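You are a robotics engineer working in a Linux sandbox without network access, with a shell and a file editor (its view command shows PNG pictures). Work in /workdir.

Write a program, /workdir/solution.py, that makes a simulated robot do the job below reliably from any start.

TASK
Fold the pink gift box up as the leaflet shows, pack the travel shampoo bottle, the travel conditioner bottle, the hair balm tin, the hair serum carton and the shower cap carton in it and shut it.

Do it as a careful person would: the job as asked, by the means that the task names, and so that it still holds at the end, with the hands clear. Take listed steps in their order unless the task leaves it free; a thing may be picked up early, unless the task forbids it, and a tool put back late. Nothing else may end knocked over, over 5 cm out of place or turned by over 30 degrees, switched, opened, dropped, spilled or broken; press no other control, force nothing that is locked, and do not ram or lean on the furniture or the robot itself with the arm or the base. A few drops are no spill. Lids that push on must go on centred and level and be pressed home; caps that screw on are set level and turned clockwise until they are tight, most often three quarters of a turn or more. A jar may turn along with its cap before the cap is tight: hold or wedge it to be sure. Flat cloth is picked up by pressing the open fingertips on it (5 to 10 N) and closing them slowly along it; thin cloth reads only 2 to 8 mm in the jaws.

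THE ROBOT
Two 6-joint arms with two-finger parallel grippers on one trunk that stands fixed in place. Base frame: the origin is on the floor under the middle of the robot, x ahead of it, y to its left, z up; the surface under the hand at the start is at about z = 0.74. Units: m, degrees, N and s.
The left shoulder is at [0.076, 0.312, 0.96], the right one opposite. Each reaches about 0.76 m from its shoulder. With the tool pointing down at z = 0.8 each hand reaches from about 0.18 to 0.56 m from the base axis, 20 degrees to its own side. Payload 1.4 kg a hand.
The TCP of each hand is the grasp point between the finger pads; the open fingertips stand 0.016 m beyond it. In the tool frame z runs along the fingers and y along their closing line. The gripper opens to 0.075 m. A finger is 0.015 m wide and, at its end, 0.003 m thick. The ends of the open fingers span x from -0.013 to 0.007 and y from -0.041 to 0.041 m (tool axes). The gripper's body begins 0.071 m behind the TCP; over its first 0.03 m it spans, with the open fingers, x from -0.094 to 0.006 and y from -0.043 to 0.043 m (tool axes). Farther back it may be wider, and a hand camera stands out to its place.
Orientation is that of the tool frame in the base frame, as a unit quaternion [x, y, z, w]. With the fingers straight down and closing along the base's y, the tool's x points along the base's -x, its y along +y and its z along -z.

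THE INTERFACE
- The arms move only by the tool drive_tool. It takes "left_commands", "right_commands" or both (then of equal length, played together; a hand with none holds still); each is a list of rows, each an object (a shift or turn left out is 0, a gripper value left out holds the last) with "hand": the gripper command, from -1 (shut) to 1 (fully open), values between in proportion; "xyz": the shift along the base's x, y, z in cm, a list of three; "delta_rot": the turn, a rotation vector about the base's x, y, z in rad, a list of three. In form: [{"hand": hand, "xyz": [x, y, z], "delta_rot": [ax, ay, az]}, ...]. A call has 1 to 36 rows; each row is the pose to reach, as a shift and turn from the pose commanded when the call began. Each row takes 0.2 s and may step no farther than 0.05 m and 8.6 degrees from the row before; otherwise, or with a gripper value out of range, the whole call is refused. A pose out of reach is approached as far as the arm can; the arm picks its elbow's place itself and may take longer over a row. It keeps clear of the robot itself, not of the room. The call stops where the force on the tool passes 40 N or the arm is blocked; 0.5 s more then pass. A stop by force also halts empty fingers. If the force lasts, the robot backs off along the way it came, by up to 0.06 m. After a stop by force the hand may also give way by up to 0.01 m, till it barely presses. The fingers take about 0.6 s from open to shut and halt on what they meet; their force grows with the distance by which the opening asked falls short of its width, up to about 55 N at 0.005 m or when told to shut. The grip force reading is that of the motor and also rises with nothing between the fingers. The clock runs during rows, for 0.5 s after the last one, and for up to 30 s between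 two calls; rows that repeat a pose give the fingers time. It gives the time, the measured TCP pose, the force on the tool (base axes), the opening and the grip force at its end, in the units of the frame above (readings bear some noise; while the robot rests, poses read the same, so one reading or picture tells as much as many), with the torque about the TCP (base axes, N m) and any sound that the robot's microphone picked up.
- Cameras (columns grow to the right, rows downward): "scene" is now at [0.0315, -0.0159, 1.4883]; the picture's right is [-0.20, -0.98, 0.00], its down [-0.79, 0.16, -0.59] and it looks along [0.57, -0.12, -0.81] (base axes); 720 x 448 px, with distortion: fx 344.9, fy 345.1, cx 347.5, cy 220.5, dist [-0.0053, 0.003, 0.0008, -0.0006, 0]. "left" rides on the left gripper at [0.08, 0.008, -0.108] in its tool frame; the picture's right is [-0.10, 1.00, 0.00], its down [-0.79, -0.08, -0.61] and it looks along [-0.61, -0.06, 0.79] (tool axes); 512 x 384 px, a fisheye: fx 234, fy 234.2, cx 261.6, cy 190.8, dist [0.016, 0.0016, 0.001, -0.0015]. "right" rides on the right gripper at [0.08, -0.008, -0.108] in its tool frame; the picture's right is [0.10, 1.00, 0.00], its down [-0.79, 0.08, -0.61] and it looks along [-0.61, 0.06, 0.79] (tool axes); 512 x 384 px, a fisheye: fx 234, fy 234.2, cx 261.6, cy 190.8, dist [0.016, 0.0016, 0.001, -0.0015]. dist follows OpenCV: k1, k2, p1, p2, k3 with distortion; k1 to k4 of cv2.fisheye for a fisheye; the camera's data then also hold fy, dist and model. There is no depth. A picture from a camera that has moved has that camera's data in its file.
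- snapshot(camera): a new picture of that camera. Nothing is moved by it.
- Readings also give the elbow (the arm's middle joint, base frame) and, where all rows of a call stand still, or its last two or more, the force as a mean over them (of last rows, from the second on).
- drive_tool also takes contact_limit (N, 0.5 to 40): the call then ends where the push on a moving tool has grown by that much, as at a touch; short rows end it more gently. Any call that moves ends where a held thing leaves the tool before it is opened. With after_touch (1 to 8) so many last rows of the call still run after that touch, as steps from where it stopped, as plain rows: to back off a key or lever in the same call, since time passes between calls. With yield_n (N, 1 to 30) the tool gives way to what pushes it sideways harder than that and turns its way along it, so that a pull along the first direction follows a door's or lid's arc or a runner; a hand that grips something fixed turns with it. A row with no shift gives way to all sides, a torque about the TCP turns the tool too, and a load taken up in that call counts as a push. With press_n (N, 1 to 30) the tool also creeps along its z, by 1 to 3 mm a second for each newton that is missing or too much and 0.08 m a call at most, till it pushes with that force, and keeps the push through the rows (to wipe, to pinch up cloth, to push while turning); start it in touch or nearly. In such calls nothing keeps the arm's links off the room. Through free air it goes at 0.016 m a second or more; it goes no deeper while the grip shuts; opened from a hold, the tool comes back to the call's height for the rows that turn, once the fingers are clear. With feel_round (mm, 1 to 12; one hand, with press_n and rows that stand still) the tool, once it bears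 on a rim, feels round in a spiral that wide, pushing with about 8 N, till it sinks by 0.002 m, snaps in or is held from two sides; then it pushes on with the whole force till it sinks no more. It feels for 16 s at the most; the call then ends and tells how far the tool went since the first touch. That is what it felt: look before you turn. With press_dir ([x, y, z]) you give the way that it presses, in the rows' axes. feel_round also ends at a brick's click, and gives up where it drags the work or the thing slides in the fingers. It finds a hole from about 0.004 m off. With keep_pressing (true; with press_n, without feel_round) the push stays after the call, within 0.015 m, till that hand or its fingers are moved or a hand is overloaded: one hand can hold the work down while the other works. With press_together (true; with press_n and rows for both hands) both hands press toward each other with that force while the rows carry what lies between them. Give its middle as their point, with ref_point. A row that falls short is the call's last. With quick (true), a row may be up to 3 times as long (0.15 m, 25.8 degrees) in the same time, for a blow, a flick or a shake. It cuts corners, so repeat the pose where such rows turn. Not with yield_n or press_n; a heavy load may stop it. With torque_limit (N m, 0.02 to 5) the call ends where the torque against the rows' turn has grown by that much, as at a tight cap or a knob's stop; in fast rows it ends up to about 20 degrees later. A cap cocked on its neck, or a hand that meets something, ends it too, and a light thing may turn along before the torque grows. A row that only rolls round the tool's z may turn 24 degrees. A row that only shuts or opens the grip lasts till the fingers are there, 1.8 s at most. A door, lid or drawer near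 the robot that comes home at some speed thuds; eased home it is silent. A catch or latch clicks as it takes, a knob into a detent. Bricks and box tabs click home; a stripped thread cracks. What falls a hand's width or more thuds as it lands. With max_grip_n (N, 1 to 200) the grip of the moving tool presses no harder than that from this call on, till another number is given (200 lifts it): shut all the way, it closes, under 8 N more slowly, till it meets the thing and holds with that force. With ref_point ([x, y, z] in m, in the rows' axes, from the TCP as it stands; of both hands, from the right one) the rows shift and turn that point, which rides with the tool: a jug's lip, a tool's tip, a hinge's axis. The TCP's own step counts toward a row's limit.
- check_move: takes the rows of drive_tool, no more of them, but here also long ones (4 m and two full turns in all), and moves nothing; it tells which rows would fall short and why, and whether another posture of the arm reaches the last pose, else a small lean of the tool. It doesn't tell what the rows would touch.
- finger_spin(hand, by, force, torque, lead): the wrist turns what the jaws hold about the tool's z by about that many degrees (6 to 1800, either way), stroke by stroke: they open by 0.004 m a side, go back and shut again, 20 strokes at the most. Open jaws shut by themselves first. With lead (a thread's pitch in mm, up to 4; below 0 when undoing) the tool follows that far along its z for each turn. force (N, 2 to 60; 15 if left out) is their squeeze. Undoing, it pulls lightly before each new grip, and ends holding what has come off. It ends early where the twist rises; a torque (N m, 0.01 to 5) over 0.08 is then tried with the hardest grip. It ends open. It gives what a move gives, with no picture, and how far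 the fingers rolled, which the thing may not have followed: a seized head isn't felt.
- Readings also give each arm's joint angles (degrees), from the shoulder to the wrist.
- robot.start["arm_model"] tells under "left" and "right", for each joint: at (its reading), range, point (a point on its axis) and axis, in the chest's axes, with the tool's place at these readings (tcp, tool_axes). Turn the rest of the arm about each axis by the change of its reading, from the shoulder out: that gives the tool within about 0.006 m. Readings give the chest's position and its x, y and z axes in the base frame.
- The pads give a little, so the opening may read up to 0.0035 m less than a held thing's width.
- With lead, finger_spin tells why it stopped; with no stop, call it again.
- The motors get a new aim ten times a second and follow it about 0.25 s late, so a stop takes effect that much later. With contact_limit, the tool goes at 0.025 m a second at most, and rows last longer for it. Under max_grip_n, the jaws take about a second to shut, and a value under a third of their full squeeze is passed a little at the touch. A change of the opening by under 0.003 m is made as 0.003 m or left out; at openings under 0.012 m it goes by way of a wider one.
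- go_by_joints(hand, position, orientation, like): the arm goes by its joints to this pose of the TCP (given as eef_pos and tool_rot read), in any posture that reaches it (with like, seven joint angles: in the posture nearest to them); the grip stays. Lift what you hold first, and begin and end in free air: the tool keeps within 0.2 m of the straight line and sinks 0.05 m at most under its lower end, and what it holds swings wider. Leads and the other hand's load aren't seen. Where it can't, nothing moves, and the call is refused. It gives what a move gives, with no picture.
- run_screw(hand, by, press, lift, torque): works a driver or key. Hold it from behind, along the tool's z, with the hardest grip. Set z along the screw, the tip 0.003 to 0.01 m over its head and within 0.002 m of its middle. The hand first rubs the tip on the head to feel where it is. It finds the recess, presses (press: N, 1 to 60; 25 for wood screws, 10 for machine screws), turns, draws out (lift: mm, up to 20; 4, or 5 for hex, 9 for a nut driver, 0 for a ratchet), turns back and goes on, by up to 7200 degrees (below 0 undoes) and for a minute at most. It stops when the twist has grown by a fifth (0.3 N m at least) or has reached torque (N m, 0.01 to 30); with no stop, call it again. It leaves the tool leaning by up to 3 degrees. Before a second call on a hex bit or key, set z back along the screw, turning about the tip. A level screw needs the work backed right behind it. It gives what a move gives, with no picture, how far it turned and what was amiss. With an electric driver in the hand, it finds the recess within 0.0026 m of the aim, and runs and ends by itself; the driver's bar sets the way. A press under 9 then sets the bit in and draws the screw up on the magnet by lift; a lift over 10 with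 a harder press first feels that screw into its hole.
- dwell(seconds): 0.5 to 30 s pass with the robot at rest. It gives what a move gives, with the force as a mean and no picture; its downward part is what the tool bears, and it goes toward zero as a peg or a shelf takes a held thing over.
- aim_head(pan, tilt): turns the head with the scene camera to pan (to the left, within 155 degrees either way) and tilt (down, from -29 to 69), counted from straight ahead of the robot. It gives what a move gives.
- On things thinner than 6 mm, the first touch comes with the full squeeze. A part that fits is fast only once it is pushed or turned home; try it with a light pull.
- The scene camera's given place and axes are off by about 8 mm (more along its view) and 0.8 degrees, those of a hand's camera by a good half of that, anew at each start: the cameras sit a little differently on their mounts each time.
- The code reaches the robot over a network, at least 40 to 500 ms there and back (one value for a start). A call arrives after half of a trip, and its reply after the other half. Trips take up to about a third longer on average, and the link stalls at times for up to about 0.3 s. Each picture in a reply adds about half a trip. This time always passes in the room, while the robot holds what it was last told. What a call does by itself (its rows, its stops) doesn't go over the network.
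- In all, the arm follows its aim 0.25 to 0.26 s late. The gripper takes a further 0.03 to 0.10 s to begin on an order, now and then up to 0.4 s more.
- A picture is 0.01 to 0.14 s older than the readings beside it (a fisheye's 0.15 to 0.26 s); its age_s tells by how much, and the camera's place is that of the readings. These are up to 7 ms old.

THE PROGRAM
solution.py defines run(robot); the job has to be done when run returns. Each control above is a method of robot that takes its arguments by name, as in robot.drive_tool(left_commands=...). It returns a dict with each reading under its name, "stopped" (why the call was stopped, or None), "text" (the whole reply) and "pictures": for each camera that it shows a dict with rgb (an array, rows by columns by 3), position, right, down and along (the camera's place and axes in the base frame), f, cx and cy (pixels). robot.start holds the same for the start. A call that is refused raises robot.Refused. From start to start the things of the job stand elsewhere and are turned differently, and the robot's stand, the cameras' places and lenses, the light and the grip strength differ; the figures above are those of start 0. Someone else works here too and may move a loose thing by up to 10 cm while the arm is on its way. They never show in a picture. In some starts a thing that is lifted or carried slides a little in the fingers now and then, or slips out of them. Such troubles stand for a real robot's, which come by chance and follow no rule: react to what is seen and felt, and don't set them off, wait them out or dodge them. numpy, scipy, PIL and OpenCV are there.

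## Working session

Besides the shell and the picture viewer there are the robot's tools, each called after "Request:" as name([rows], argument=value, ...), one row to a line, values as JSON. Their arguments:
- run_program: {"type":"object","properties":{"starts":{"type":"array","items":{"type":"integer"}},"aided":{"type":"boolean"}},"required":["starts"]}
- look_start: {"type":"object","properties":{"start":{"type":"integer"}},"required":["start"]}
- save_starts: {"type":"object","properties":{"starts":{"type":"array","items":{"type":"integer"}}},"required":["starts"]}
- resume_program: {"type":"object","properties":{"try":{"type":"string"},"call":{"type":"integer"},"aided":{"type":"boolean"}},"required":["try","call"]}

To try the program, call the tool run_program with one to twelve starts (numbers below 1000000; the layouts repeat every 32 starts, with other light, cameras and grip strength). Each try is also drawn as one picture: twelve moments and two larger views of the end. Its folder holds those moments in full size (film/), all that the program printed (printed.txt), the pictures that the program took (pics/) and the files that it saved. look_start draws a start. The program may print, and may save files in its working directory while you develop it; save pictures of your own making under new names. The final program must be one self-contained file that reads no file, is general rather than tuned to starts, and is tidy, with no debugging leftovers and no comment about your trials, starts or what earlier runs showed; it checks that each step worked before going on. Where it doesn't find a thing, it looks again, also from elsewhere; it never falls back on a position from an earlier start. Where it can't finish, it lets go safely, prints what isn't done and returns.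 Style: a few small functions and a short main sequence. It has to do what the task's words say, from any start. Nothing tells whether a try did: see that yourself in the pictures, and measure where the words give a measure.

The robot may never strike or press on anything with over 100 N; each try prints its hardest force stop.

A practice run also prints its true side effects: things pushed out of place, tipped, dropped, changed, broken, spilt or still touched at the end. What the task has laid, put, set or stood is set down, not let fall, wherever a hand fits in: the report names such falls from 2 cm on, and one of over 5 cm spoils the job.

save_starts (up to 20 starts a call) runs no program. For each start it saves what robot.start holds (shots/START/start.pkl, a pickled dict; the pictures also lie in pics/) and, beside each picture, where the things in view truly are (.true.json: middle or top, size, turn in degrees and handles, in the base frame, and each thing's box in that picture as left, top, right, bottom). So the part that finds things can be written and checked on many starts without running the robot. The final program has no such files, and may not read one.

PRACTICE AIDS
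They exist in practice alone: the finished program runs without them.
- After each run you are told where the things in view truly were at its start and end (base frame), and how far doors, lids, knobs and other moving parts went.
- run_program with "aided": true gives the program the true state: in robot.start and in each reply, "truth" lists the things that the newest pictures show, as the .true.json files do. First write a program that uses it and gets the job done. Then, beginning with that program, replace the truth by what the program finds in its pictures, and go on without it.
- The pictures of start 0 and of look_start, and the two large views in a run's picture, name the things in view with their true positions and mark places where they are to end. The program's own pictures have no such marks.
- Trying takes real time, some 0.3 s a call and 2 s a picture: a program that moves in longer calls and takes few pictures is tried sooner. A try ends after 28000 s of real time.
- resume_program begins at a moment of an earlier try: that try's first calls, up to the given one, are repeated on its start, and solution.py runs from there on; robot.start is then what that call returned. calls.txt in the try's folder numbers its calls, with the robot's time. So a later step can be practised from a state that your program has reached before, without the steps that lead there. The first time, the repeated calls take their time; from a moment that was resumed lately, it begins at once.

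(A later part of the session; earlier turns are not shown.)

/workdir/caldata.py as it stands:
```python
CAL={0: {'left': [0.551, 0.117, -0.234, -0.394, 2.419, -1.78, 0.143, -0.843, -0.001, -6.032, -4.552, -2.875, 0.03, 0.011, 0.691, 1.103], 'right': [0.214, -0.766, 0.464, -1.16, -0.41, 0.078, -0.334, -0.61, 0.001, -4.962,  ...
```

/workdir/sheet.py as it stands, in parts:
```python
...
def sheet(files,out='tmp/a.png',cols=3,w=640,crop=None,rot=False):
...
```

View /workdir/tmp/a.png

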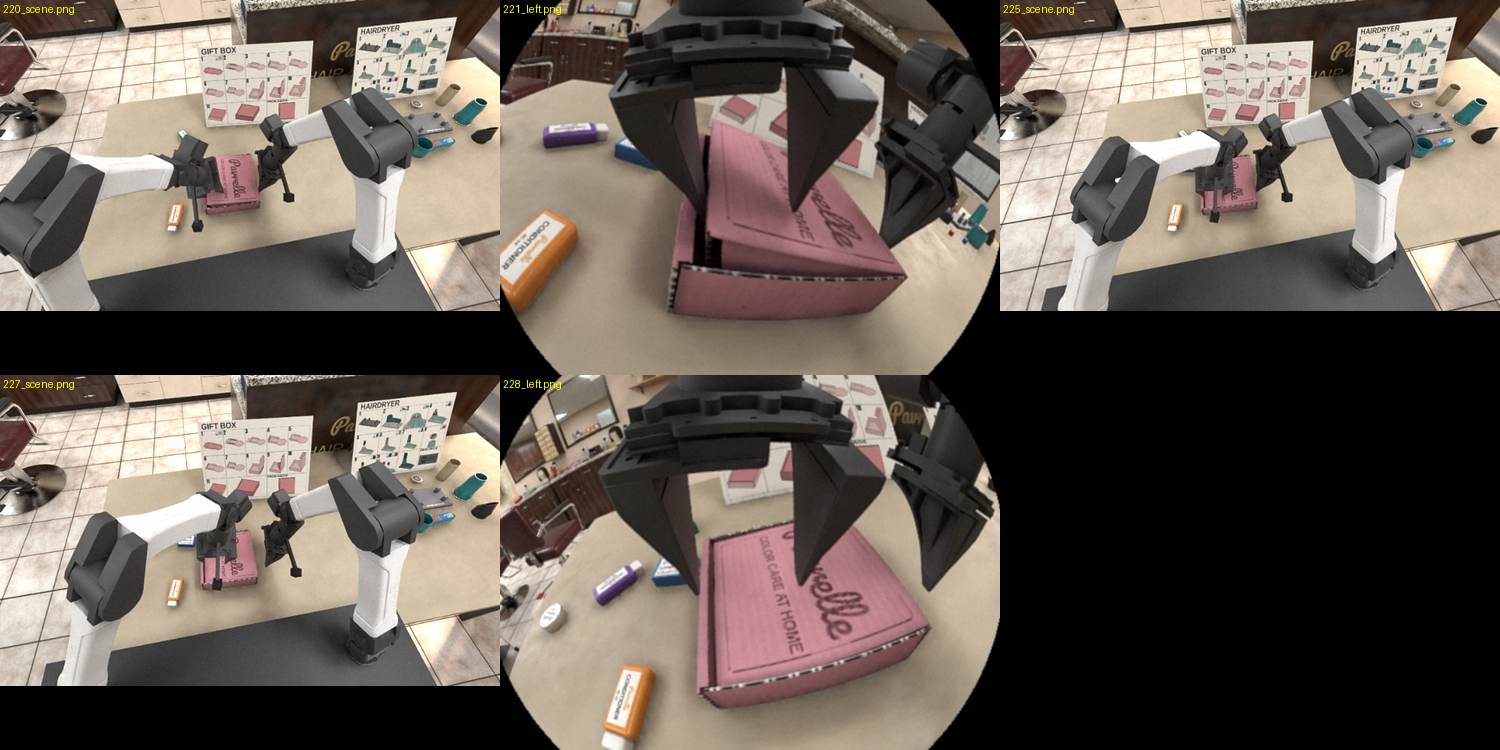

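```bash
cd /workdir; cp body.py body_exp.py; cat kin.py; cat calib.py; cat calib2.py; cat cal0.py
```

```text
import numpy as np
from scipy.spatial.transform import Rotation as Rot
SIDE={'left':1,'right':-1}
LIM=np.array([[-148,173],[-88,118],[14,175],[-88,88],[2,178],[-118,118]],float)
def Rx(a):
    c,s=np.cos(np.radians(a)),np.sin(np.radians(a)); return np.array([[1,0,0],[0,c,-s],[0,s,c]])
def Ry(a):
    c,s=np.cos(np.radians(a)),np.sin(np.radians(a)); return np.array([[c,0,s],[0,1,0],[-s,0,c]])
def Rz(a):
    c,s=np.cos(np.radians(a)),np.sin(np.radians(a)); return np.array([[c,-s,0],[s,c,0],[0,0,1]])
def Rv(v): return Rot.from_rotvec(v,degrees=True).as_matrix()
def fk(hand,q,links=False):
    s=SIDE[hand]; q=np.asarray(q,float)
    if len(q)==7: q=np.delete(q,2)
    H=Rz(-s*q[0])
    sh=np.array([0.06,0.3*s,0.96])+H[:,0]*0.02
    el=sh+H@Ry(q[1])[:,2]*0.264
    w=el+H@Ry(q[1]+q[2]-13.76)[:,2]*0.2523
    C=H@Ry(q[1]+q[2]+q[3]); p6=w+C[:,2]*0.074
    R=C@Rx(-s*(q[4]-90))@Rz(-s*q[5]); p=p6+R@[0.044,0,0.1662]
    return (p,R,[sh,el,w,p6]) if links else (p,R)
def ik(hand,p,R):
    s=SIDE[hand]; d=np.asarray(p)-R@[0.044,0,0.1662]-[0.06,0.3*s,0.96]
    h=np.degrees(np.arctan2(d[1],d[0])); M=Rz(-h)@R
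    c,w,r=np.degrees([np.arctan2(M[0,2],M[2,2]),-np.arcsin(np.clip(M[1,2],-1,1)),np.arctan2(M[1,0],M[1,1])]); c%=360
    x=np.hypot(d[0],d[1])-0.02-0.074*np.sin(np.radians(c)); z=d[2]-0.074*np.cos(np.radians(c))
    k=(x*x+z*z-0.264**2-0.2523**2)/(2*0.264*0.2523)
    if abs(k)>1: return None
    e=np.arccos(k); a=np.degrees(np.arctan2(x,z)-np.arctan2(0.2523*np.sin(e),0.264+0.2523*k)); b=np.degrees(e)+13.76
    return np.array([-s*h,a,b,c-a-b,90-s*w,-s*r])
def margin(hand,p,R):
    q=ik(hand,p,R)
    return -99 if q is None else float(np.min(np.minimum(q-LIM[:,0],LIM[:,1]-q)))
def tool(z,x):
    z=np.asarray(z,float); z=z/np.linalg.norm(z); x=np.asarray(x,float); x=x-z*(x@z); x/=np.linalg.norm(x)
    return np.stack([x,np.cross(z,x),z],1)
def skew(h,q,th):
    p,R,(sh,el,w,p6)=fk(h,q,True); H=Rz(-SIDE[h]*q[0]); g=p6+R[:,2]*0.08
    r=lambda a,b:(a-b)@H[:,0]
    t=np.array([0,(r(el,sh)*17+r(w,sh)*21+r(g,sh)*10)-9,r(w,el)*21+r(g,el)*10-4.7,r(g,w)*10,np.cross(g-p6,[0,0,-7])@(H@Ry(q[1]+q[2]+q[3]))[:,0]*-SIDE[h],0])
    return th[:6]+t*np.r_[0,th[12:16],0]
def true_pose(h,q,th):
    p,R=fk(h,q+skew(h,q,th)); o=np.array([.06,.3*SIDE[h],.96]); Q=Rv(th[6:9])
    return o+Q@(p-o)+th[9:12]/1000,Q@R
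def nominal_q(h,p,R,th):
    o=np.array([.06,.3*SIDE[h],.96]); Q=Rv(th[6:9]); q=ik(h,o+Q.T@(p-o-th[9:12]/1000),Q.T@R)
    return None if q is None else q-skew(h,q-th[:6],th)
def jac(h,q):
    p,R=fk(h,q); p=p+R[:,2]*0.016; J=[]
    for i in range(6):
        a,A=fk(h,q+np.eye(6)[i]*0.01); J.append(np.r_[a+A[:,2]*0.016-p,Rot.from_matrix(A@R.T).as_rotvec()]/np.radians(0.01))
    return np.array(J).T
import pickle,numpy as np,cv2,sys
from scipy.optimize import least_squares
from scipy.ndimage import map_coordinates,gaussian_filter1d
from kin import *
from cam import *
np.set_printoptions(precision=4,suppress=True,linewidth=200)
V0=np.array([[0,.189],[.035,.189],[.035,.191],[.07,.191],[.07,.189],[.087,.189],[.087,.1425],[.0945,.142],[.130,.142],[.139,.125],[.139,.0833],[.141,.0833],[.141,-.0833],[.139,-.0833],[.139,-.121],[.128,-.138],[.094,-.138],
 [.0885,-.141],[.105,-.150],[.119,-.166],[.128,-.186],[.128,-.274],[.0885,-.287],[.0865,-.2985],[.081,-.2985],[.07,-.338],[0,-.338]])
USE=[0,2,4,5,7,8,9,11,13,14,15,17,18,19,20,21,24,25]
CRE=[((.0915,.08),(.0915,-.08)),((.08,.0867),(0,.0867)),((.08,-.0866),(0,-.0866)),((.08,-.1356),(0,-.1356)),((.0873,-.15),(.0873,-.28)),((.07,-.2985),(0,-.2985)),((.1,.0833),(.135,.0833)),((.1,-.0833),(.135,-.0833))]
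def samples(V):
    P=[];N=[];I=[]
    for k,(a,b) in enumerate([(V[i],V[i+1]) for i in USE]+[np.array(c) for c in CRE]):
        L=np.linalg.norm(b-a); d=(b-a)/L; n=np.array([-d[1],d[0]])
        for t in np.linspace(.003,L-.003,max(2,int(L/.005))):
            for s in (1,-1): P.append((a+d*t)*[s,1]);N.append(n*[s,1]);I.append(k)
    return np.c_[P,np.zeros(len(P))],np.c_[N,np.zeros(len(P))],np.array(I)
def moved(c,x):
    R=Rot.from_rotvec(x[3:]).as_matrix(); d=dict(c); d['position']=c['position']+x[:3]
    for k in('right','down','along'): d[k]=R@c[k]
    return d
TH=0.0028
def fit(c,o,B,V,rs=(40,25,12,6,4,4)):
    im=c['rgb'].astype(float); M=cv2.GaussianBlur(im[...,0]+im[...,2]-2*im[...,1],(0,0),.7); L=cv2.GaussianBlur(im.mean(2),(0,0),.7); x=np.zeros(6)
    P,N,I=samples(V); cre=I>=len(USE)
    for r in rs:
        cc=moved(c,x); W=o+P@B.T; Nw=N@B.T
        facing=(((cc['position']-W)*Nw).sum(1)>0)&~cre
        W=W+np.outer(~facing,[0,0,TH])
        u=project(cc,W); tn=project(cc,W+np.cross(Nw,[0,0,1])*1e-3)-u; n=np.c_[-tn[:,1],tn[:,0]]; n/=np.linalg.norm(n,axis=1)[:,None]
        g=((project(cc,W+Nw*1e-3)-u)*n).sum(1); n*=np.sign(g)[:,None]; g=abs(g)
        s=np.arange(-r-4,r+4.01,.25); Q=u[:,None]+s[None,:,None]*n[:,None]
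        m=map_coordinates(M,[Q[...,1],Q[...,0]],order=1); l=map_coordinates(L,[Q[...,1],Q[...,0]],order=1)
        lo=np.minimum(l[:,:-32],l[:,32:])>0.45*np.median(L[M>35])
        e=-gaussian_filter1d(m,4,order=1,axis=1)[:,16:-16]*4*lo
        e2=gaussian_filter1d(l,6,order=2,axis=1)[:,16:-16]*16*lo*(m[:,16:-16]>25)*12
        e[cre]=e2[cre] if r<10 else 0
        k=e.argmax(1); ok=(e.max(1)>6)&(k>0)&(k<e.shape[1]-1)&(np.hypot(u[:,0]-c['cx'],u[:,1]-c['cy'])<250)&(u[:,1]>5)&(u[:,1]<290)
        T=u+n*s[16:-16][k][:,None]
        f=lambda y:((project(moved(c,y),W[ok])-T[ok])*n[ok]).sum(1)
        x=least_squares(lambda y:np.r_[f(y),y[:3]/.02,y[3:]/.1],x,loss='cauchy',f_scale=r/6).x
    res=f(x)
    return x,dict(I=I[ok],P=P[ok],res=-res/g[ok],px=res,g=g[ok],facing=facing[ok],W=W[ok],cp=cc['position'])
def frame(T):
    b=T['box']; a=np.array(T['lid flap']['pivot'])-T['inner wall']['pivot'] if 'lid flap' in T else np.array(T['back wall']['pivot'])-T['inner wall']['pivot']
    return np.array([*b['centre'][:2],.74]),Rz(np.degrees(np.arctan2(-a[1],-a[0]))-90)
if __name__=='__main__':
    out=[];allr=[]
    for run in ['009_start0','009_start3']:
        D,T=pickle.load(open(f'runs/{run}/data.pkl','rb')); o,B=frame(T)
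        for h,c,r in D[2:]:
            x,i=fit(c,o,B,V0); out.append((run,h,moved(c,x),c,r,o,B,x,i)); allr.append(i)
            print(h,(x[:3]*1000).round(1),np.degrees(x[3:]).round(1),len(i['I']),np.median(abs(i['px'])).round(2))
    pickle.dump(out,open('tmp/fits.pkl','wb'))
from calib import *
F=pickle.load(open('tmp/fits.pkl','rb'))
F=[f for f in F if len(f[-1]['I'])>150 and np.median(abs(f[-1]['px']))<.4]
cat=lambda k:np.concatenate([f[-1][k] for f in F])
I,res,fa,g,P=cat('I'),cat('res'),cat('facing'),cat('g'),cat('P')
for k in []:
    m=(I==k)&(g>.5); e=(V0[USE[k]],V0[USE[k]+1]) if k<len(USE) else CRE[k-len(USE)]
    d=np.array(e[1])-e[0]; t=(np.c_[abs(P[:,0]),P[:,1]]-e[0])@d/(d@d)
    md=lambda q:f'{np.median(res[q]):5.2f}' if q.sum()>3 else '  -  '
    print(k,e[0],e[1],m.sum(),'facing',md(m&fa),'away',md(m&~fa),'| 1st',md(m&(t<.5)),'2nd',md(m&(t>=.5)),'| +x',md(m&(P[:,0]>0)),'-x',md(m&(P[:,0]<0)))
def grav(h,q):
    p,R,(sh,el,w,p6)=fk(h,q,True); s=SIDE[h]; H=Rz(-s*q[0]); C=H@Ry(q[1]+q[2]+q[3])
    pts=[((sh+el)/2,1.2),((el+w)/2,1.0),((w+p6)/2,.45),(p6,.4),(p6+R@[0.005,0,.08],.7)]
    ax=[(sh,H[:,1],0),(el,H[:,1],1),(w,H[:,1],2),(p6,-s*C[:,0],3),(p6,-s*R[:,2],4)]
    return np.array([0]+[sum(np.cross(c-o,[0,0,-9.81*m])@a for c,m in pts[k:]) for o,a,k in ax])
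def toolof(f):
    run,h,ct,c=f[:4]; d=pickle.load(open(f"shots/{run.split('start')[1]}/start.pkl",'rb')); c0=d['pictures'][h]
    ax=lambda c:np.stack([c['right'],c['down'],c['along']],1)
    R0=Rot.from_quat(d[h+'_tool_rot']).as_matrix(); R=Rot.from_matrix(ax(c)@ax(c0).T@R0).as_matrix(); p=c['position']-R@R0.T@(c0['position']-d[h+'_eef_pos'])
    return p,R,ik(h,p,R)
F=[(*f[:4],toolof(f),*f[5:]) for f in F]; F=[f for f in F if f[4][2] is not None]

def jac(h,q):
    p,R,(sh,el,w,p6)=fk(h,q,True); s=SIDE[h]; H=Rz(-s*q[0]); C=H@Ry(q[1]+q[2]+q[3])
    return [(np.array([.06,.3*s,.96]),np.array([0,0,-s])),(sh,H[:,1]),(el,H[:,1]),(w,H[:,1]),(p6,-s*C[:,0]),(p6,-s*R[:,2])]
k=np.pi/180
for mode in ['base','base flex','base play','base flex play','flex play','base flex play scale']:
  print(mode)
  for run in ['009_start0','009_start3']:
    for h in SIDE:
        A=[];Y=[];Tq=[]
        for _,_,ct,c,(p,R,q),o,B,x,_ in [f for f in F if f[0]==run and f[1]==h]:
            cp=c['position']+x[:3]/2; col=lambda o,a:np.r_[np.cross(a,cp-o)*k*1000,a*4]
            J=np.array([col(o,a) for o,a in jac(h,q)]).T; t=grav(h,q); Tq.append(t)
            M=np.block([[R,np.zeros((3,3))],[np.zeros((3,3)),R*4]])
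            Bs=np.array([col(np.array([.06,.3*SIDE[h],.96]),a) for a in np.eye(3)[:2]]+list(np.eye(6)[:3])).T
            A.append(np.hstack([J,M,Bs*('base' in mode),(J*t)[:,1:]*('flex' in mode),(J*np.tanh(t/.03))[:,1:]*('play' in mode),J*(q-[0,40,100,30,90,0])/100*('scale' in mode)])); Y.append(np.r_[x[:3]*1000,np.degrees(x[3:])*4])
        A=np.vstack(A);Y=np.hstack(Y); sd=np.r_[[2]*6,[4]*3,[.5]*3,[1]*2,[8]*3,.3,.3,1,1,3,[1]*5,[1]*6]
        x=np.linalg.solve(A.T@A/.25+np.diag(sd**-2.),A.T@Y/.25); r=(A@x-Y).reshape(-1,6)
        print(run[-1],h[0],np.sqrt((r**2).mean(0)).round(1),'off',x[:6].round(1),'base',x[12:17].round(1),'flex',x[17:22].round(1),'play',x[22:27].round(1),x[27:].round(1) if 'scale' in mode else '')
print(np.array(Tq).round(2).T)
exec(open('calib2.py').read().split('def jac')[0])
exec(open('fing2.py').read().split('a=a0.copy')[0])
A=np.array([0.0031,0.005,0.0066,0.0091,0.0137,0.0063,0.867,0.0001,0.0377,0.0003])
ax=lambda c:np.stack([c['right'],c['down'],c['along']],1)
out={}
for s in (0,3):
  for h in SIDE:
    m=moved(C[s,h],ffit(C[s,h],A)[0]); tip=np.array([0.006,0,0.016]); tipc=ax(m).T@(tip-m['position'])
    G=[f for f in F if f[0]==f'009_start{s}' and f[1]==h]
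    def resid(x):
        Rm=Rv(x[16:19])@Rot.from_matrix(ax(C[s,h])).as_matrix(); pm=tip-Rm@tipc+x[19:22]/1000; o=[]
        for f in G:
            p,R=true_pose(h,f[4][2],x); ct=f[2]
            o.append(np.r_[(p+R@(pm+Rm@tipc)-ct['position']-ax(ct)@tipc)*1000,Rot.from_matrix(R@Rm@ax(ct).T).as_rotvec(degrees=True)*2])
        return np.array(o)
    sd=np.r_[[2]*6,1,1,.1,[8]*3,.3,.5,1,2,[.5]*3,[.5]*3]
    x=least_squares(lambda x:np.r_[resid(x).ravel()/.7,x/sd],np.zeros(22)).x
    print(s,h,np.sqrt((resid(x)**2).mean(0)).round(1),x.round(1)); out.setdefault(s,{})[h]=x[:16].round(3).tolist()
open('caldata.py','w').write(f'CAL={out}\n')
```

```bash
cd /workdir; nproc; free -g | head -2; cat sheet.py cam.py; python3 - <<'E'
from sheet import *
sheet([f'shots/{i}/pics/000_scene.png' for i in (1,2,5,7,10,13,17,20,22,25,28,31)],cols=3,w=600)
E
cat tab.py; python3 tab.py | cut -c1-170
```

```text
2
               total        used        free      shared  buff/cache   available
Mem:               3           0           3           0           0           3
import sys,glob
from PIL import Image, ImageDraw
def sheet(files,out='tmp/a.png',cols=3,w=640,crop=None,rot=False):
    ims=[]
    for f in files:
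        im=Image.open(f).convert('RGB')
        if rot and 'scene' not in f and 'film' not in f: im=im.rotate(180)
        if crop: im=im.crop(crop)
        im=im.resize((w,int(w*im.height/im.width)),Image.LANCZOS)
        ImageDraw.Draw(im).text((3,3),f.split('/')[-1],fill=(255,255,0)); ims.append(im)
    h=max(i.height for i in ims); S=Image.new('RGB',(w*min(cols,len(ims)),h*((len(ims)+cols-1)//cols)))
    for k,i in enumerate(ims): S.paste(i,(w*(k%cols),h*(k//cols)))
    S.save(out)
def last(): return sorted(glob.glob('runs/*'),key=lambda s:int(s.split('/')[1].split('_')[0]))[-1]
def pics(run=None,pat=''): return [f for f in sorted(glob.glob((run or last())+'/pics/*.png')) if pat in f and '/000_' not in f]
import numpy as np, json, cv2
from PIL import Image
def load(p):
    d=json.load(open(p[:-4]+'.json'))
    d={k:(np.array(v) if isinstance(v,list) else v) for k,v in d.items()}
    d['rgb']=np.array(Image.open(p).convert('RGB')); return d
def project(c,P):
    P=np.asarray(P,float)-c['position']
    x,y,z=P@c['right'],P@c['down'],P@c['along']; k=c['dist']
    if c['model']=='fisheye':
        r=np.hypot(x,y)+1e-12; t=np.arctan2(r,z)
        s=t*(1+k[0]*t**2+k[1]*t**4+k[2]*t**6+k[3]*t**8)/r
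        u,v=x*s,y*s
    else:
        x,y=x/z,y/z; r2=x*x+y*y; s=1+k[0]*r2+k[1]*r2**2+k[4]*r2**3
        u=x*s+2*k[2]*x*y+k[3]*(r2+2*x*x); v=y*s+k[2]*(r2+2*y*y)+2*k[3]*x*y
    return np.stack([u*c['f']+c['cx'],v*c['fy']+c['cy']],-1)
def rectify(c,o,ex,ey,w,h,res):
    u,v=np.meshgrid(np.arange(int(w/res))*res,np.arange(int(h/res))*res)
    P=np.asarray(o)+u[...,None]*np.asarray(ex)+v[...,None]*np.asarray(ey)
    m=project(c,P).astype(np.float32)
    return cv2.remap(c['rgb'],m[...,0],m[...,1],cv2.INTER_CUBIC)
import json,pickle,numpy as np
from PIL import Image
for s in range(32):
    T={}
    for c in ['scene','right','left']:
        for t in json.load(open(f'shots/{s}/pics/000_{c}.true.json'))['things']: T[t['name']]=t
    d=pickle.load(open(f'shots/{s}/start.pkl','rb'))
    b=T.get('pink gift box')
    print(s,b['centre'],b['size'],b['yaw'],T.get('pink gift box inside',{}).get('size'),'|',' '.join(f"{n.split()[1][:4]}({t['centre'][0]:.2f},{t['centre'][1]:.2f},{t['yaw']:.0f})" for n,t in T.items() if 'pink' not in n))
for k in range(2):
    im=Image.new('RGB',(480*4,299*4))
    for i in range(16):
        d=pickle.load(open(f'shots/{i+16*k}/start.pkl','rb'))
        im.paste(Image.fromarray(d['pictures']['scene']['rgb']).resize((480,299)),(480*(i%4),299*(i//4)))
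    im.save(f'tmp/sheet{k}.png')
0 [0.461, -0.174, 0.741] [0.183, 0.173, 0.003] 164.0 [0.156, 0.136] | sham(0.52,0.21,-56) cond(0.32,0.16,165) balm(0.47,0.34,72) seru(0.64,0.11,29) cap(0.51,0.11,-103)
1 [0.458, -0.279, 0.741] [0.183, 0.173, 0.003] 165.0 [0.156, 0.136] | sham(0.37,0.04,57) cond(0.66,0.14,110) balm(0.55,0.25,-28) seru(0.62,-0.04,175) cap(0.52,0.04,123)
2 [0.405, -0.216, 0.741] [0.183, 0.173, 0.003] -142.0 [0.156, 0.136] | sham(0.41,0.05,-15) cond(0.40,0.15,-165) balm(0.52,0.05,54) seru(0.62,-0.03,170) cap(0.55,0.18,145)
3 [0.466, -0.191, 0.741] [0.183, 0.173, 0.003] -169.0 [0.156, 0.136] | sham(0.43,0.16,-39) cond(0.26,0.09,-95) balm(0.32,0.22,-7) seru(0.61,0.06,-70) cap(0.56,0.26,174)
4 [0.412, -0.222, 0.741] [0.183, 0.173, 0.003] 160.0 [0.156, 0.136] | sham(0.32,0.18,-129) cond(0.48,0.04,-62) balm(0.43,0.20,29) seru(0.59,0.08,-118) cap(0.59,0.20,-88)
5 [0.428, -0.12, 0.741] [0.183, 0.173, 0.003] 155.0 [0.156, 0.136] | sham(0.53,0.15,101) cond(0.28,0.18,168) balm(0.60,0.31,-132) seru(0.61,0.11,29) cap(0.42,0.27,-170)
6 [0.472, -0.173, 0.741] [0.183, 0.173, 0.003] 157.0 [0.156, 0.136] | sham(0.32,0.09,-132) cond(0.45,0.17,110) balm(0.56,0.07,-35) seru(0.53,0.24,-124) cap(0.34,0.20,4)
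7 [0.495, -0.25, 0.741] [0.183, 0.173, 0.003] -155.0 [0.156, 0.136] | sham(0.56,0.14,-31) cond(0.62,0.24,-167) balm(0.43,0.16,21) seru(0.68,0.06,117) cap(0.57,-0.01,136)
8 [0.465, -0.19, 0.741] [0.183, 0.173, 0.003] -168.0 [0.156, 0.136] | sham(0.54,0.07,-33) cond(0.39,0.11,5) balm(0.37,0.21,-166) seru(0.67,0.05,102) cap(0.59,0.21,61)
9 [0.459, -0.259, 0.741] [0.183, 0.173, 0.003] 171.0 [0.156, 0.136] | sham(0.48,0.02,14) cond(0.29,0.04,-62) balm(0.38,0.11,84) seru(0.50,0.23,-154) cap(0.63,0.14,-52)
10 [0.489, -0.312, 0.741] [0.183, 0.173, 0.003] 152.0 [0.156, 0.136] | sham(0.45,-0.05,-75) cond(0.55,0.00,-87) balm(0.49,0.15,-98) seru(0.70,0.04,-93) cap(0.60,0.10,19)
11 [0.382, -0.1, 0.741] [0.183, 0.173, 0.003] 149.0 [0.156, 0.136] | sham(0.54,0.13,162) cond(0.29,0.15,92) balm(0.66,0.28,15) seru(0.48,0.28,-10) cap(0.67,0.17,-123)
12 [0.487, -0.28, 0.741] [0.183, 0.173, 0.003] -177.0 [0.156, 0.136] | sham(0.41,-0.04,-32) cond(0.39,0.12,-26) balm(0.48,0.19,82) seru(0.67,-0.02,142) cap(0.51,0.02,129)
13 [0.484, -0.276, 0.741] [0.183, 0.173, 0.003] 157.0 [0.156, 0.136] | sham(0.39,-0.02,43) cond(0.42,0.14,98) balm(0.54,0.18,43) seru(0.59,-0.04,-30) cap(0.71,0.11,37)
14 [0.409, -0.271, 0.741] [0.183, 0.173, 0.003] 148.0 [0.156, 0.136] | sham(0.42,0.20,23) cond(0.32,-0.00,92) balm(0.56,0.17,41) seru(0.41,-0.01,-168) cap(0.64,0.03,20)
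15 [0.514, -0.231, 0.741] [0.183, 0.173, 0.003] 172.0 [0.156, 0.136] | sham(0.67,0.04,-154) cond(0.60,0.18,174) balm(0.43,0.18,86) seru(0.53,0.09,117) cap(0.41,0.05,-159)
16 [0.504, -0.108, 0.741] [0.183, 0.173, 0.003] 160.0 [0.156, 0.136] | sham(0.46,0.32,10) cond(0.70,0.22,-111) balm(0.39,0.14,-99) seru(0.62,0.26,-64) cap(0.59,0.39,41)
17 [0.484, -0.224, 0.741] [0.183, 0.173, 0.003] 172.0 [0.156, 0.136] | sham(0.48,0.02,-31) cond(0.53,0.26,-114) balm(0.52,0.14,138) seru(0.63,0.09,8) cap(0.26,0.07,-82)
18 [0.5, -0.284, 0.741] [0.183, 0.173, 0.003] -164.0 [0.156, 0.136] | sham(0.32,-0.05,116) cond(0.61,0.12,144) balm(0.48,0.20,111) seru(0.58,0.04,2) cap(0.39,0.12,-111)
19 [0.49, -0.18, 0.741] [0.183, 0.173, 0.003] 164.0 [0.156, 0.136] | sham(0.31,0.21,-133) cond(0.50,0.09,-84) balm(0.45,0.30,131) seru(0.38,0.07,-89) cap(0.62,0.20,163)
20 [0.503, -0.195, 0.741] [0.183, 0.173, 0.003] 172.0 [0.156, 0.136] | sham(0.49,0.10,112) cond(0.32,0.00,42) balm(0.40,0.17,123) seru(0.55,0.28,-47) cap(0.59,0.12,-99)
21 [0.467, -0.285, 0.741] [0.183, 0.173, 0.003] 167.0 [0.156, 0.136] | sham(0.56,0.06,8) cond(0.43,0.07,130) balm(0.41,0.20,51) seru(0.70,0.06,-34) cap(0.34,-0.03,-147)
22 [0.528, -0.155, 0.741] [0.183, 0.173, 0.003] 155.0 [0.156, 0.136] | sham(0.70,0.08,-99) cond(0.57,0.26,-105) balm(0.62,0.10,-78) seru(0.43,0.16,124) cap(0.69,0.19,27)
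23 [0.457, -0.138, 0.741] [0.183, 0.173, 0.003] 163.0 [0.156, 0.136] | sham(0.45,0.11,-1) cond(0.49,0.42,103) balm(0.35,0.11,-131) seru(0.38,0.29,-22) cap(0.63,0.26,89)
24 [0.488, -0.088, 0.741] [0.183, 0.173, 0.003] -168.0 [0.156, 0.136] | sham(0.40,0.32,-12) cond(0.55,0.22,-33) balm(0.42,0.22,-152) seru(0.31,0.15,105) cap(0.51,0.39,-10
25 [0.42, -0.226, 0.741] [0.183, 0.173, 0.003] -170.0 [0.156, 0.136] | sham(0.53,0.18,-164) cond(0.41,0.10,170) balm(0.65,0.04,47) seru(0.57,0.09,123) cap(0.30,0.04,12)
26 [0.485, -0.272, 0.741] [0.183, 0.173, 0.003] 169.0 [0.156, 0.136] | sham(0.43,0.20,-108) cond(0.35,-0.03,-61) balm(0.54,0.13,-162) seru(0.60,-0.03,-69) cap(0.48,0.03,-
27 [0.422, -0.27, 0.741] [0.183, 0.173, 0.003] -150.0 [0.156, 0.136] | sham(0.49,0.26,70) cond(0.36,-0.01,53) balm(0.49,0.02,101) seru(0.55,0.10,166) cap(0.64,0.05,0)
28 [0.5, -0.082, 0.741] [0.183, 0.173, 0.003] 167.0 [0.156, 0.136] | sham(0.38,0.19,159) cond(0.67,0.24,-77) balm(0.55,0.40,-109) seru(0.52,0.28,-86) cap(0.40,0.30,161)
29 [0.499, -0.244, 0.741] [0.183, 0.173, 0.003] 173.0 [0.156, 0.136] | sham(0.60,-0.02,-11) cond(0.46,0.06,-16) balm(0.54,0.21,12) seru(0.58,0.10,-79) cap(0.74,0.05,101)
30 [0.509, -0.245, 0.741] [0.183, 0.173, 0.003] 167.0 [0.156, 0.136] | sham(0.49,0.08,-23) cond(0.44,0.18,180) balm(0.40,-0.01,-110) seru(0.70,0.10,-103) cap(0.61,0.07,36
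31 [0.547, -0.227, 0.741] [0.183, 0.173, 0.003] 164.0 [0.156, 0.136] | sham(0.47,0.01,82) cond(0.37,0.03,42) balm(0.44,0.16,-141) seru(0.63,0.00,-70) cap(0.53,0.23,139)
```

View /workdir/tmp/a.png

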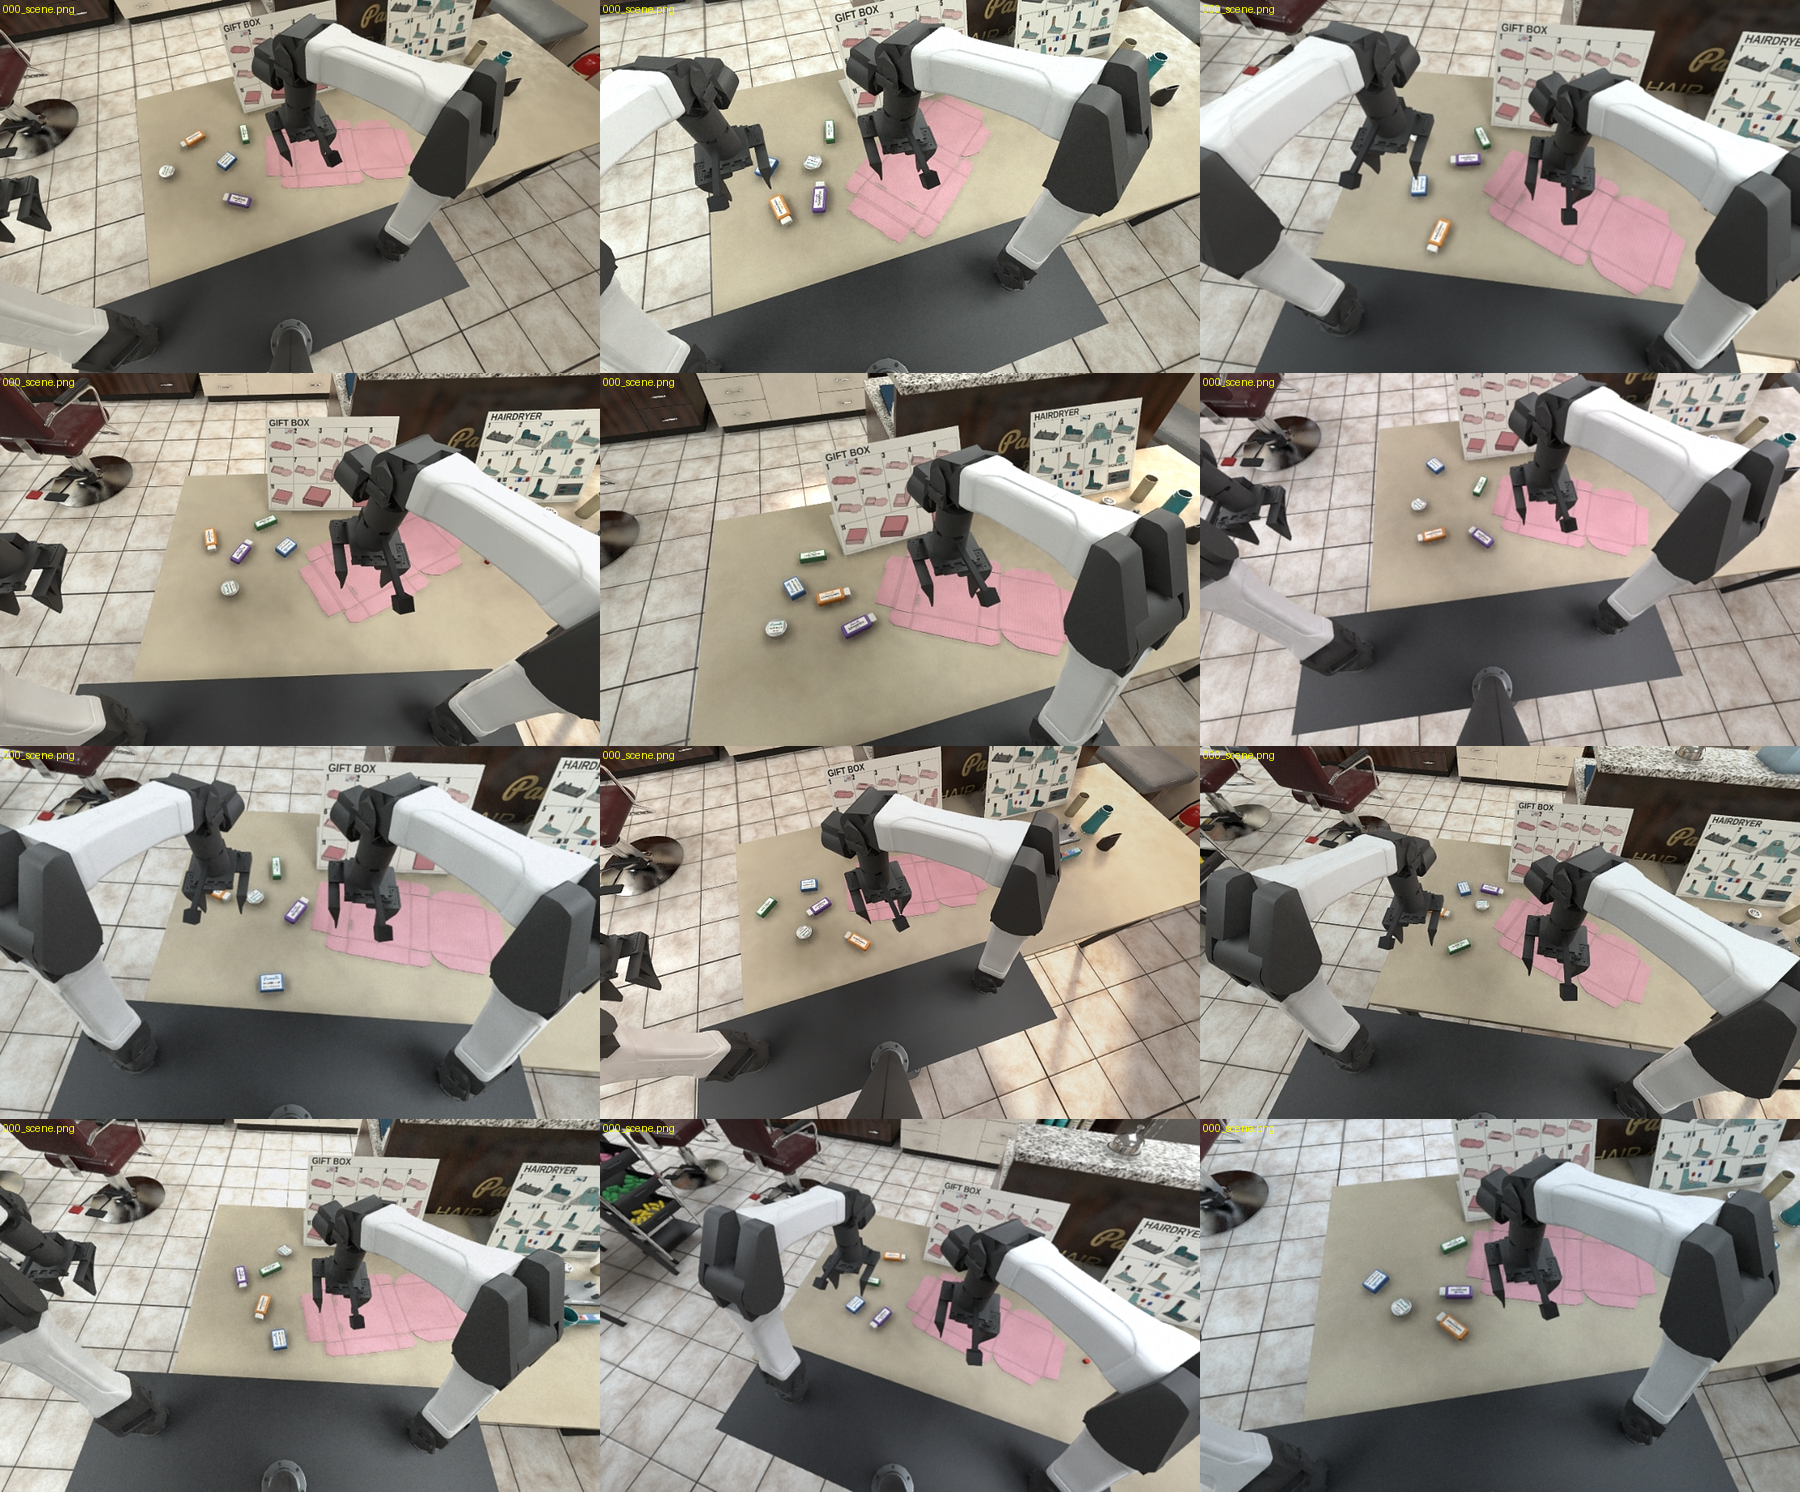

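```bash
cd /workdir; cat fing2.py; grep -n "def drag" -A14 runs/018_start0/solution.py; sed -n '/^def run/,/^_run/p' runs/018_start0/solution.py | head -30; cat shots/2/pics/000_left.json; python3 - <<'E'
from sheet import *
sheet([f'shots/{i}/pics/000_left.png' for i in (2,5,17,20,28,13)],cols=3,w=600)
E
```

```text
from fing import *
def ffit(c,a,x=None,rs=(20,12,6,3,3)):
    L=np.sqrt(cv2.GaussianBlur(c['rgb'].astype(float).mean(2),(0,0),.6)); L=L**2
    W,N,Tn=edges(a); x=np.zeros(6) if x is None else x
    for r in rs:
        cc=moved(c,x); u=project(cc,W); tn=project(cc,W+Tn*1e-3)-u; n=np.c_[-tn[:,1],tn[:,0]]; n/=np.linalg.norm(n,axis=1)[:,None]
        g=((project(cc,W+N*1e-3)-u)*n).sum(1); n*=np.sign(g)[:,None]
        s=np.arange(-r-3,r+3.01,.125); Q=u[:,None]+s[None,:,None]*n[:,None]
        l=map_coordinates(L,[Q[...,1],Q[...,0]],order=1)
        e=(gaussian_filter1d(l,6,order=1,axis=1)*8)[:,24:-24]*(l[:,:-48]<90)*(l[:,48:]>90)
        k=e.argmax(1); ok=(e.max(1)>8)&(k>0)&(k<e.shape[1]-1); T=u+n*s[24:-24][k][:,None]
        f=lambda y:((project(moved(c,y),W)-T)*n).sum(1)[ok]
        x=least_squares(lambda y:np.r_[f(y),y[:3]/.01,y[3:]/.004],x,loss='soft_l1',f_scale=r/6,x_scale=.01).x
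    return x,ok,T,n,f(x)
a=a0.copy(); a[:5]=[.002,.0042,.007,.011,.016]
for it in range(3):
    Fs={k:ffit(c,a) for k,c in C.items()}
    Fs={k:v for k,v in Fs.items() if v[1].sum()>65}
    X=np.array([v[0] for v in Fs.values()]); print(len(X),'mean',(X.mean(0)*1000).round(2),'sd',(X.std(0)*1000).round(2),np.median([np.sqrt((v[4]**2).mean()) for v in Fs.values()]))
    Xm=X.mean(0)*0
    a=least_squares(lambda a:np.concatenate([((project(moved(C[k],v[0]-X.mean(0)),edges(a)[0])-v[2])*v[3]).sum(1)[v[1]] for k,v in Fs.items()]),a,x_scale=.001,loss='soft_l1',f_scale=.5).x; print(a)
for k in [(0,'left'),(0,'right'),(3,'left'),(3,'right')]: x=ffit(C[k],a); print(k,(x[0]*1000).round(1),x[1].sum())
126:def drag(b,goal,yaw):
127-    spots={'left':V(-.04,.14,.003),'right':V(0,-.2,.003)}; R={'left':T(150,-10,30),'right':T(180,0,0)}
128-    b.move(**{h:[W(spots[h]+[0,0,.05],R[h],0),W(spots[h]+[0,0,.008])] for h in SIDE})
129-    N=8
130-    b.move(**{h:[W(spots[h],F=(0,0,-N))] for h in SIDE},step=.005); b.state('press')
131-    G=Rz(yaw); to={h:b.B.T@(V(*goal,TABLE)+G@spots[h]-b.o) for h in SIDE}; d={h:(to[h]-spots[h])/np.linalg.norm(to[h]-spots[h]) for h in SIDE}
132-    F={h:d[h]*.42*N+[0,0,-N] for h in SIDE}
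133-    b.move(**{h:[W(spots[h],F=F[h]),W(to[h],F=F[h])] for h in SIDE},step=.012,hold=1); b.state('drag')
134-    b.move(**{h:[W(b.pose(h)[0],F=(0,0,-N/2)),W(b.pose(h)[0]+[0,0,.06])] for h in SIDE},step=.02); b.state('up')
135-    b.boxframe(); log(b.o)
136-def side(b,s,h,o,R,y,hold,Rh):
137-    b.move(**{o:[W(hold+[0,0,.06],Rh,0)],h:[W(V(s*.155,y,.07),R,0)]})
138-    b.move(**{o:[W(hold+[0,0,.008])],h:[W(V(s*.155,y,.008))]})
139-    b.move(**{o:[W(hold,F=(0,0,-25))],h:[W(V(s*.155,y,0),F=(0,0,-3))]},step=.005); b.state('press')
140-    b.snap(h)
def run(robot):
    b=Bot(robot,CAL[0]); b.boxframe()
    robot.aim_head(pan=-10,tilt=55); b.snap('scene')
    drag(b,(.37,-.1),0)
    b.snap('scene')
    side(b,-1,'left','right',T(90,-5,20),.0,V(.02,-.11,.003),T(230,0,-15))
    b.snap('scene'); b.boxframe()
    side(b,1,'right','left',T(180,0,-35),.0,V(-.02,.11,.003),T(150,0,15))
    b.snap('scene')
{"position": [0.2799, 0.1705, 1.0597], "right": [0.1003, 0.995, 0.0034], "down": [0.7881, -0.0815, 0.6101], "along": [0.6073, -0.0585, -0.7923], "f": 234.0, "cx": 261.6, "cy": 190.8, "fy": 234.2, "dist": [0.016, 0.0016, 0.001, -0.0015], "model": "fisheye", "age_s": 0.177}
```

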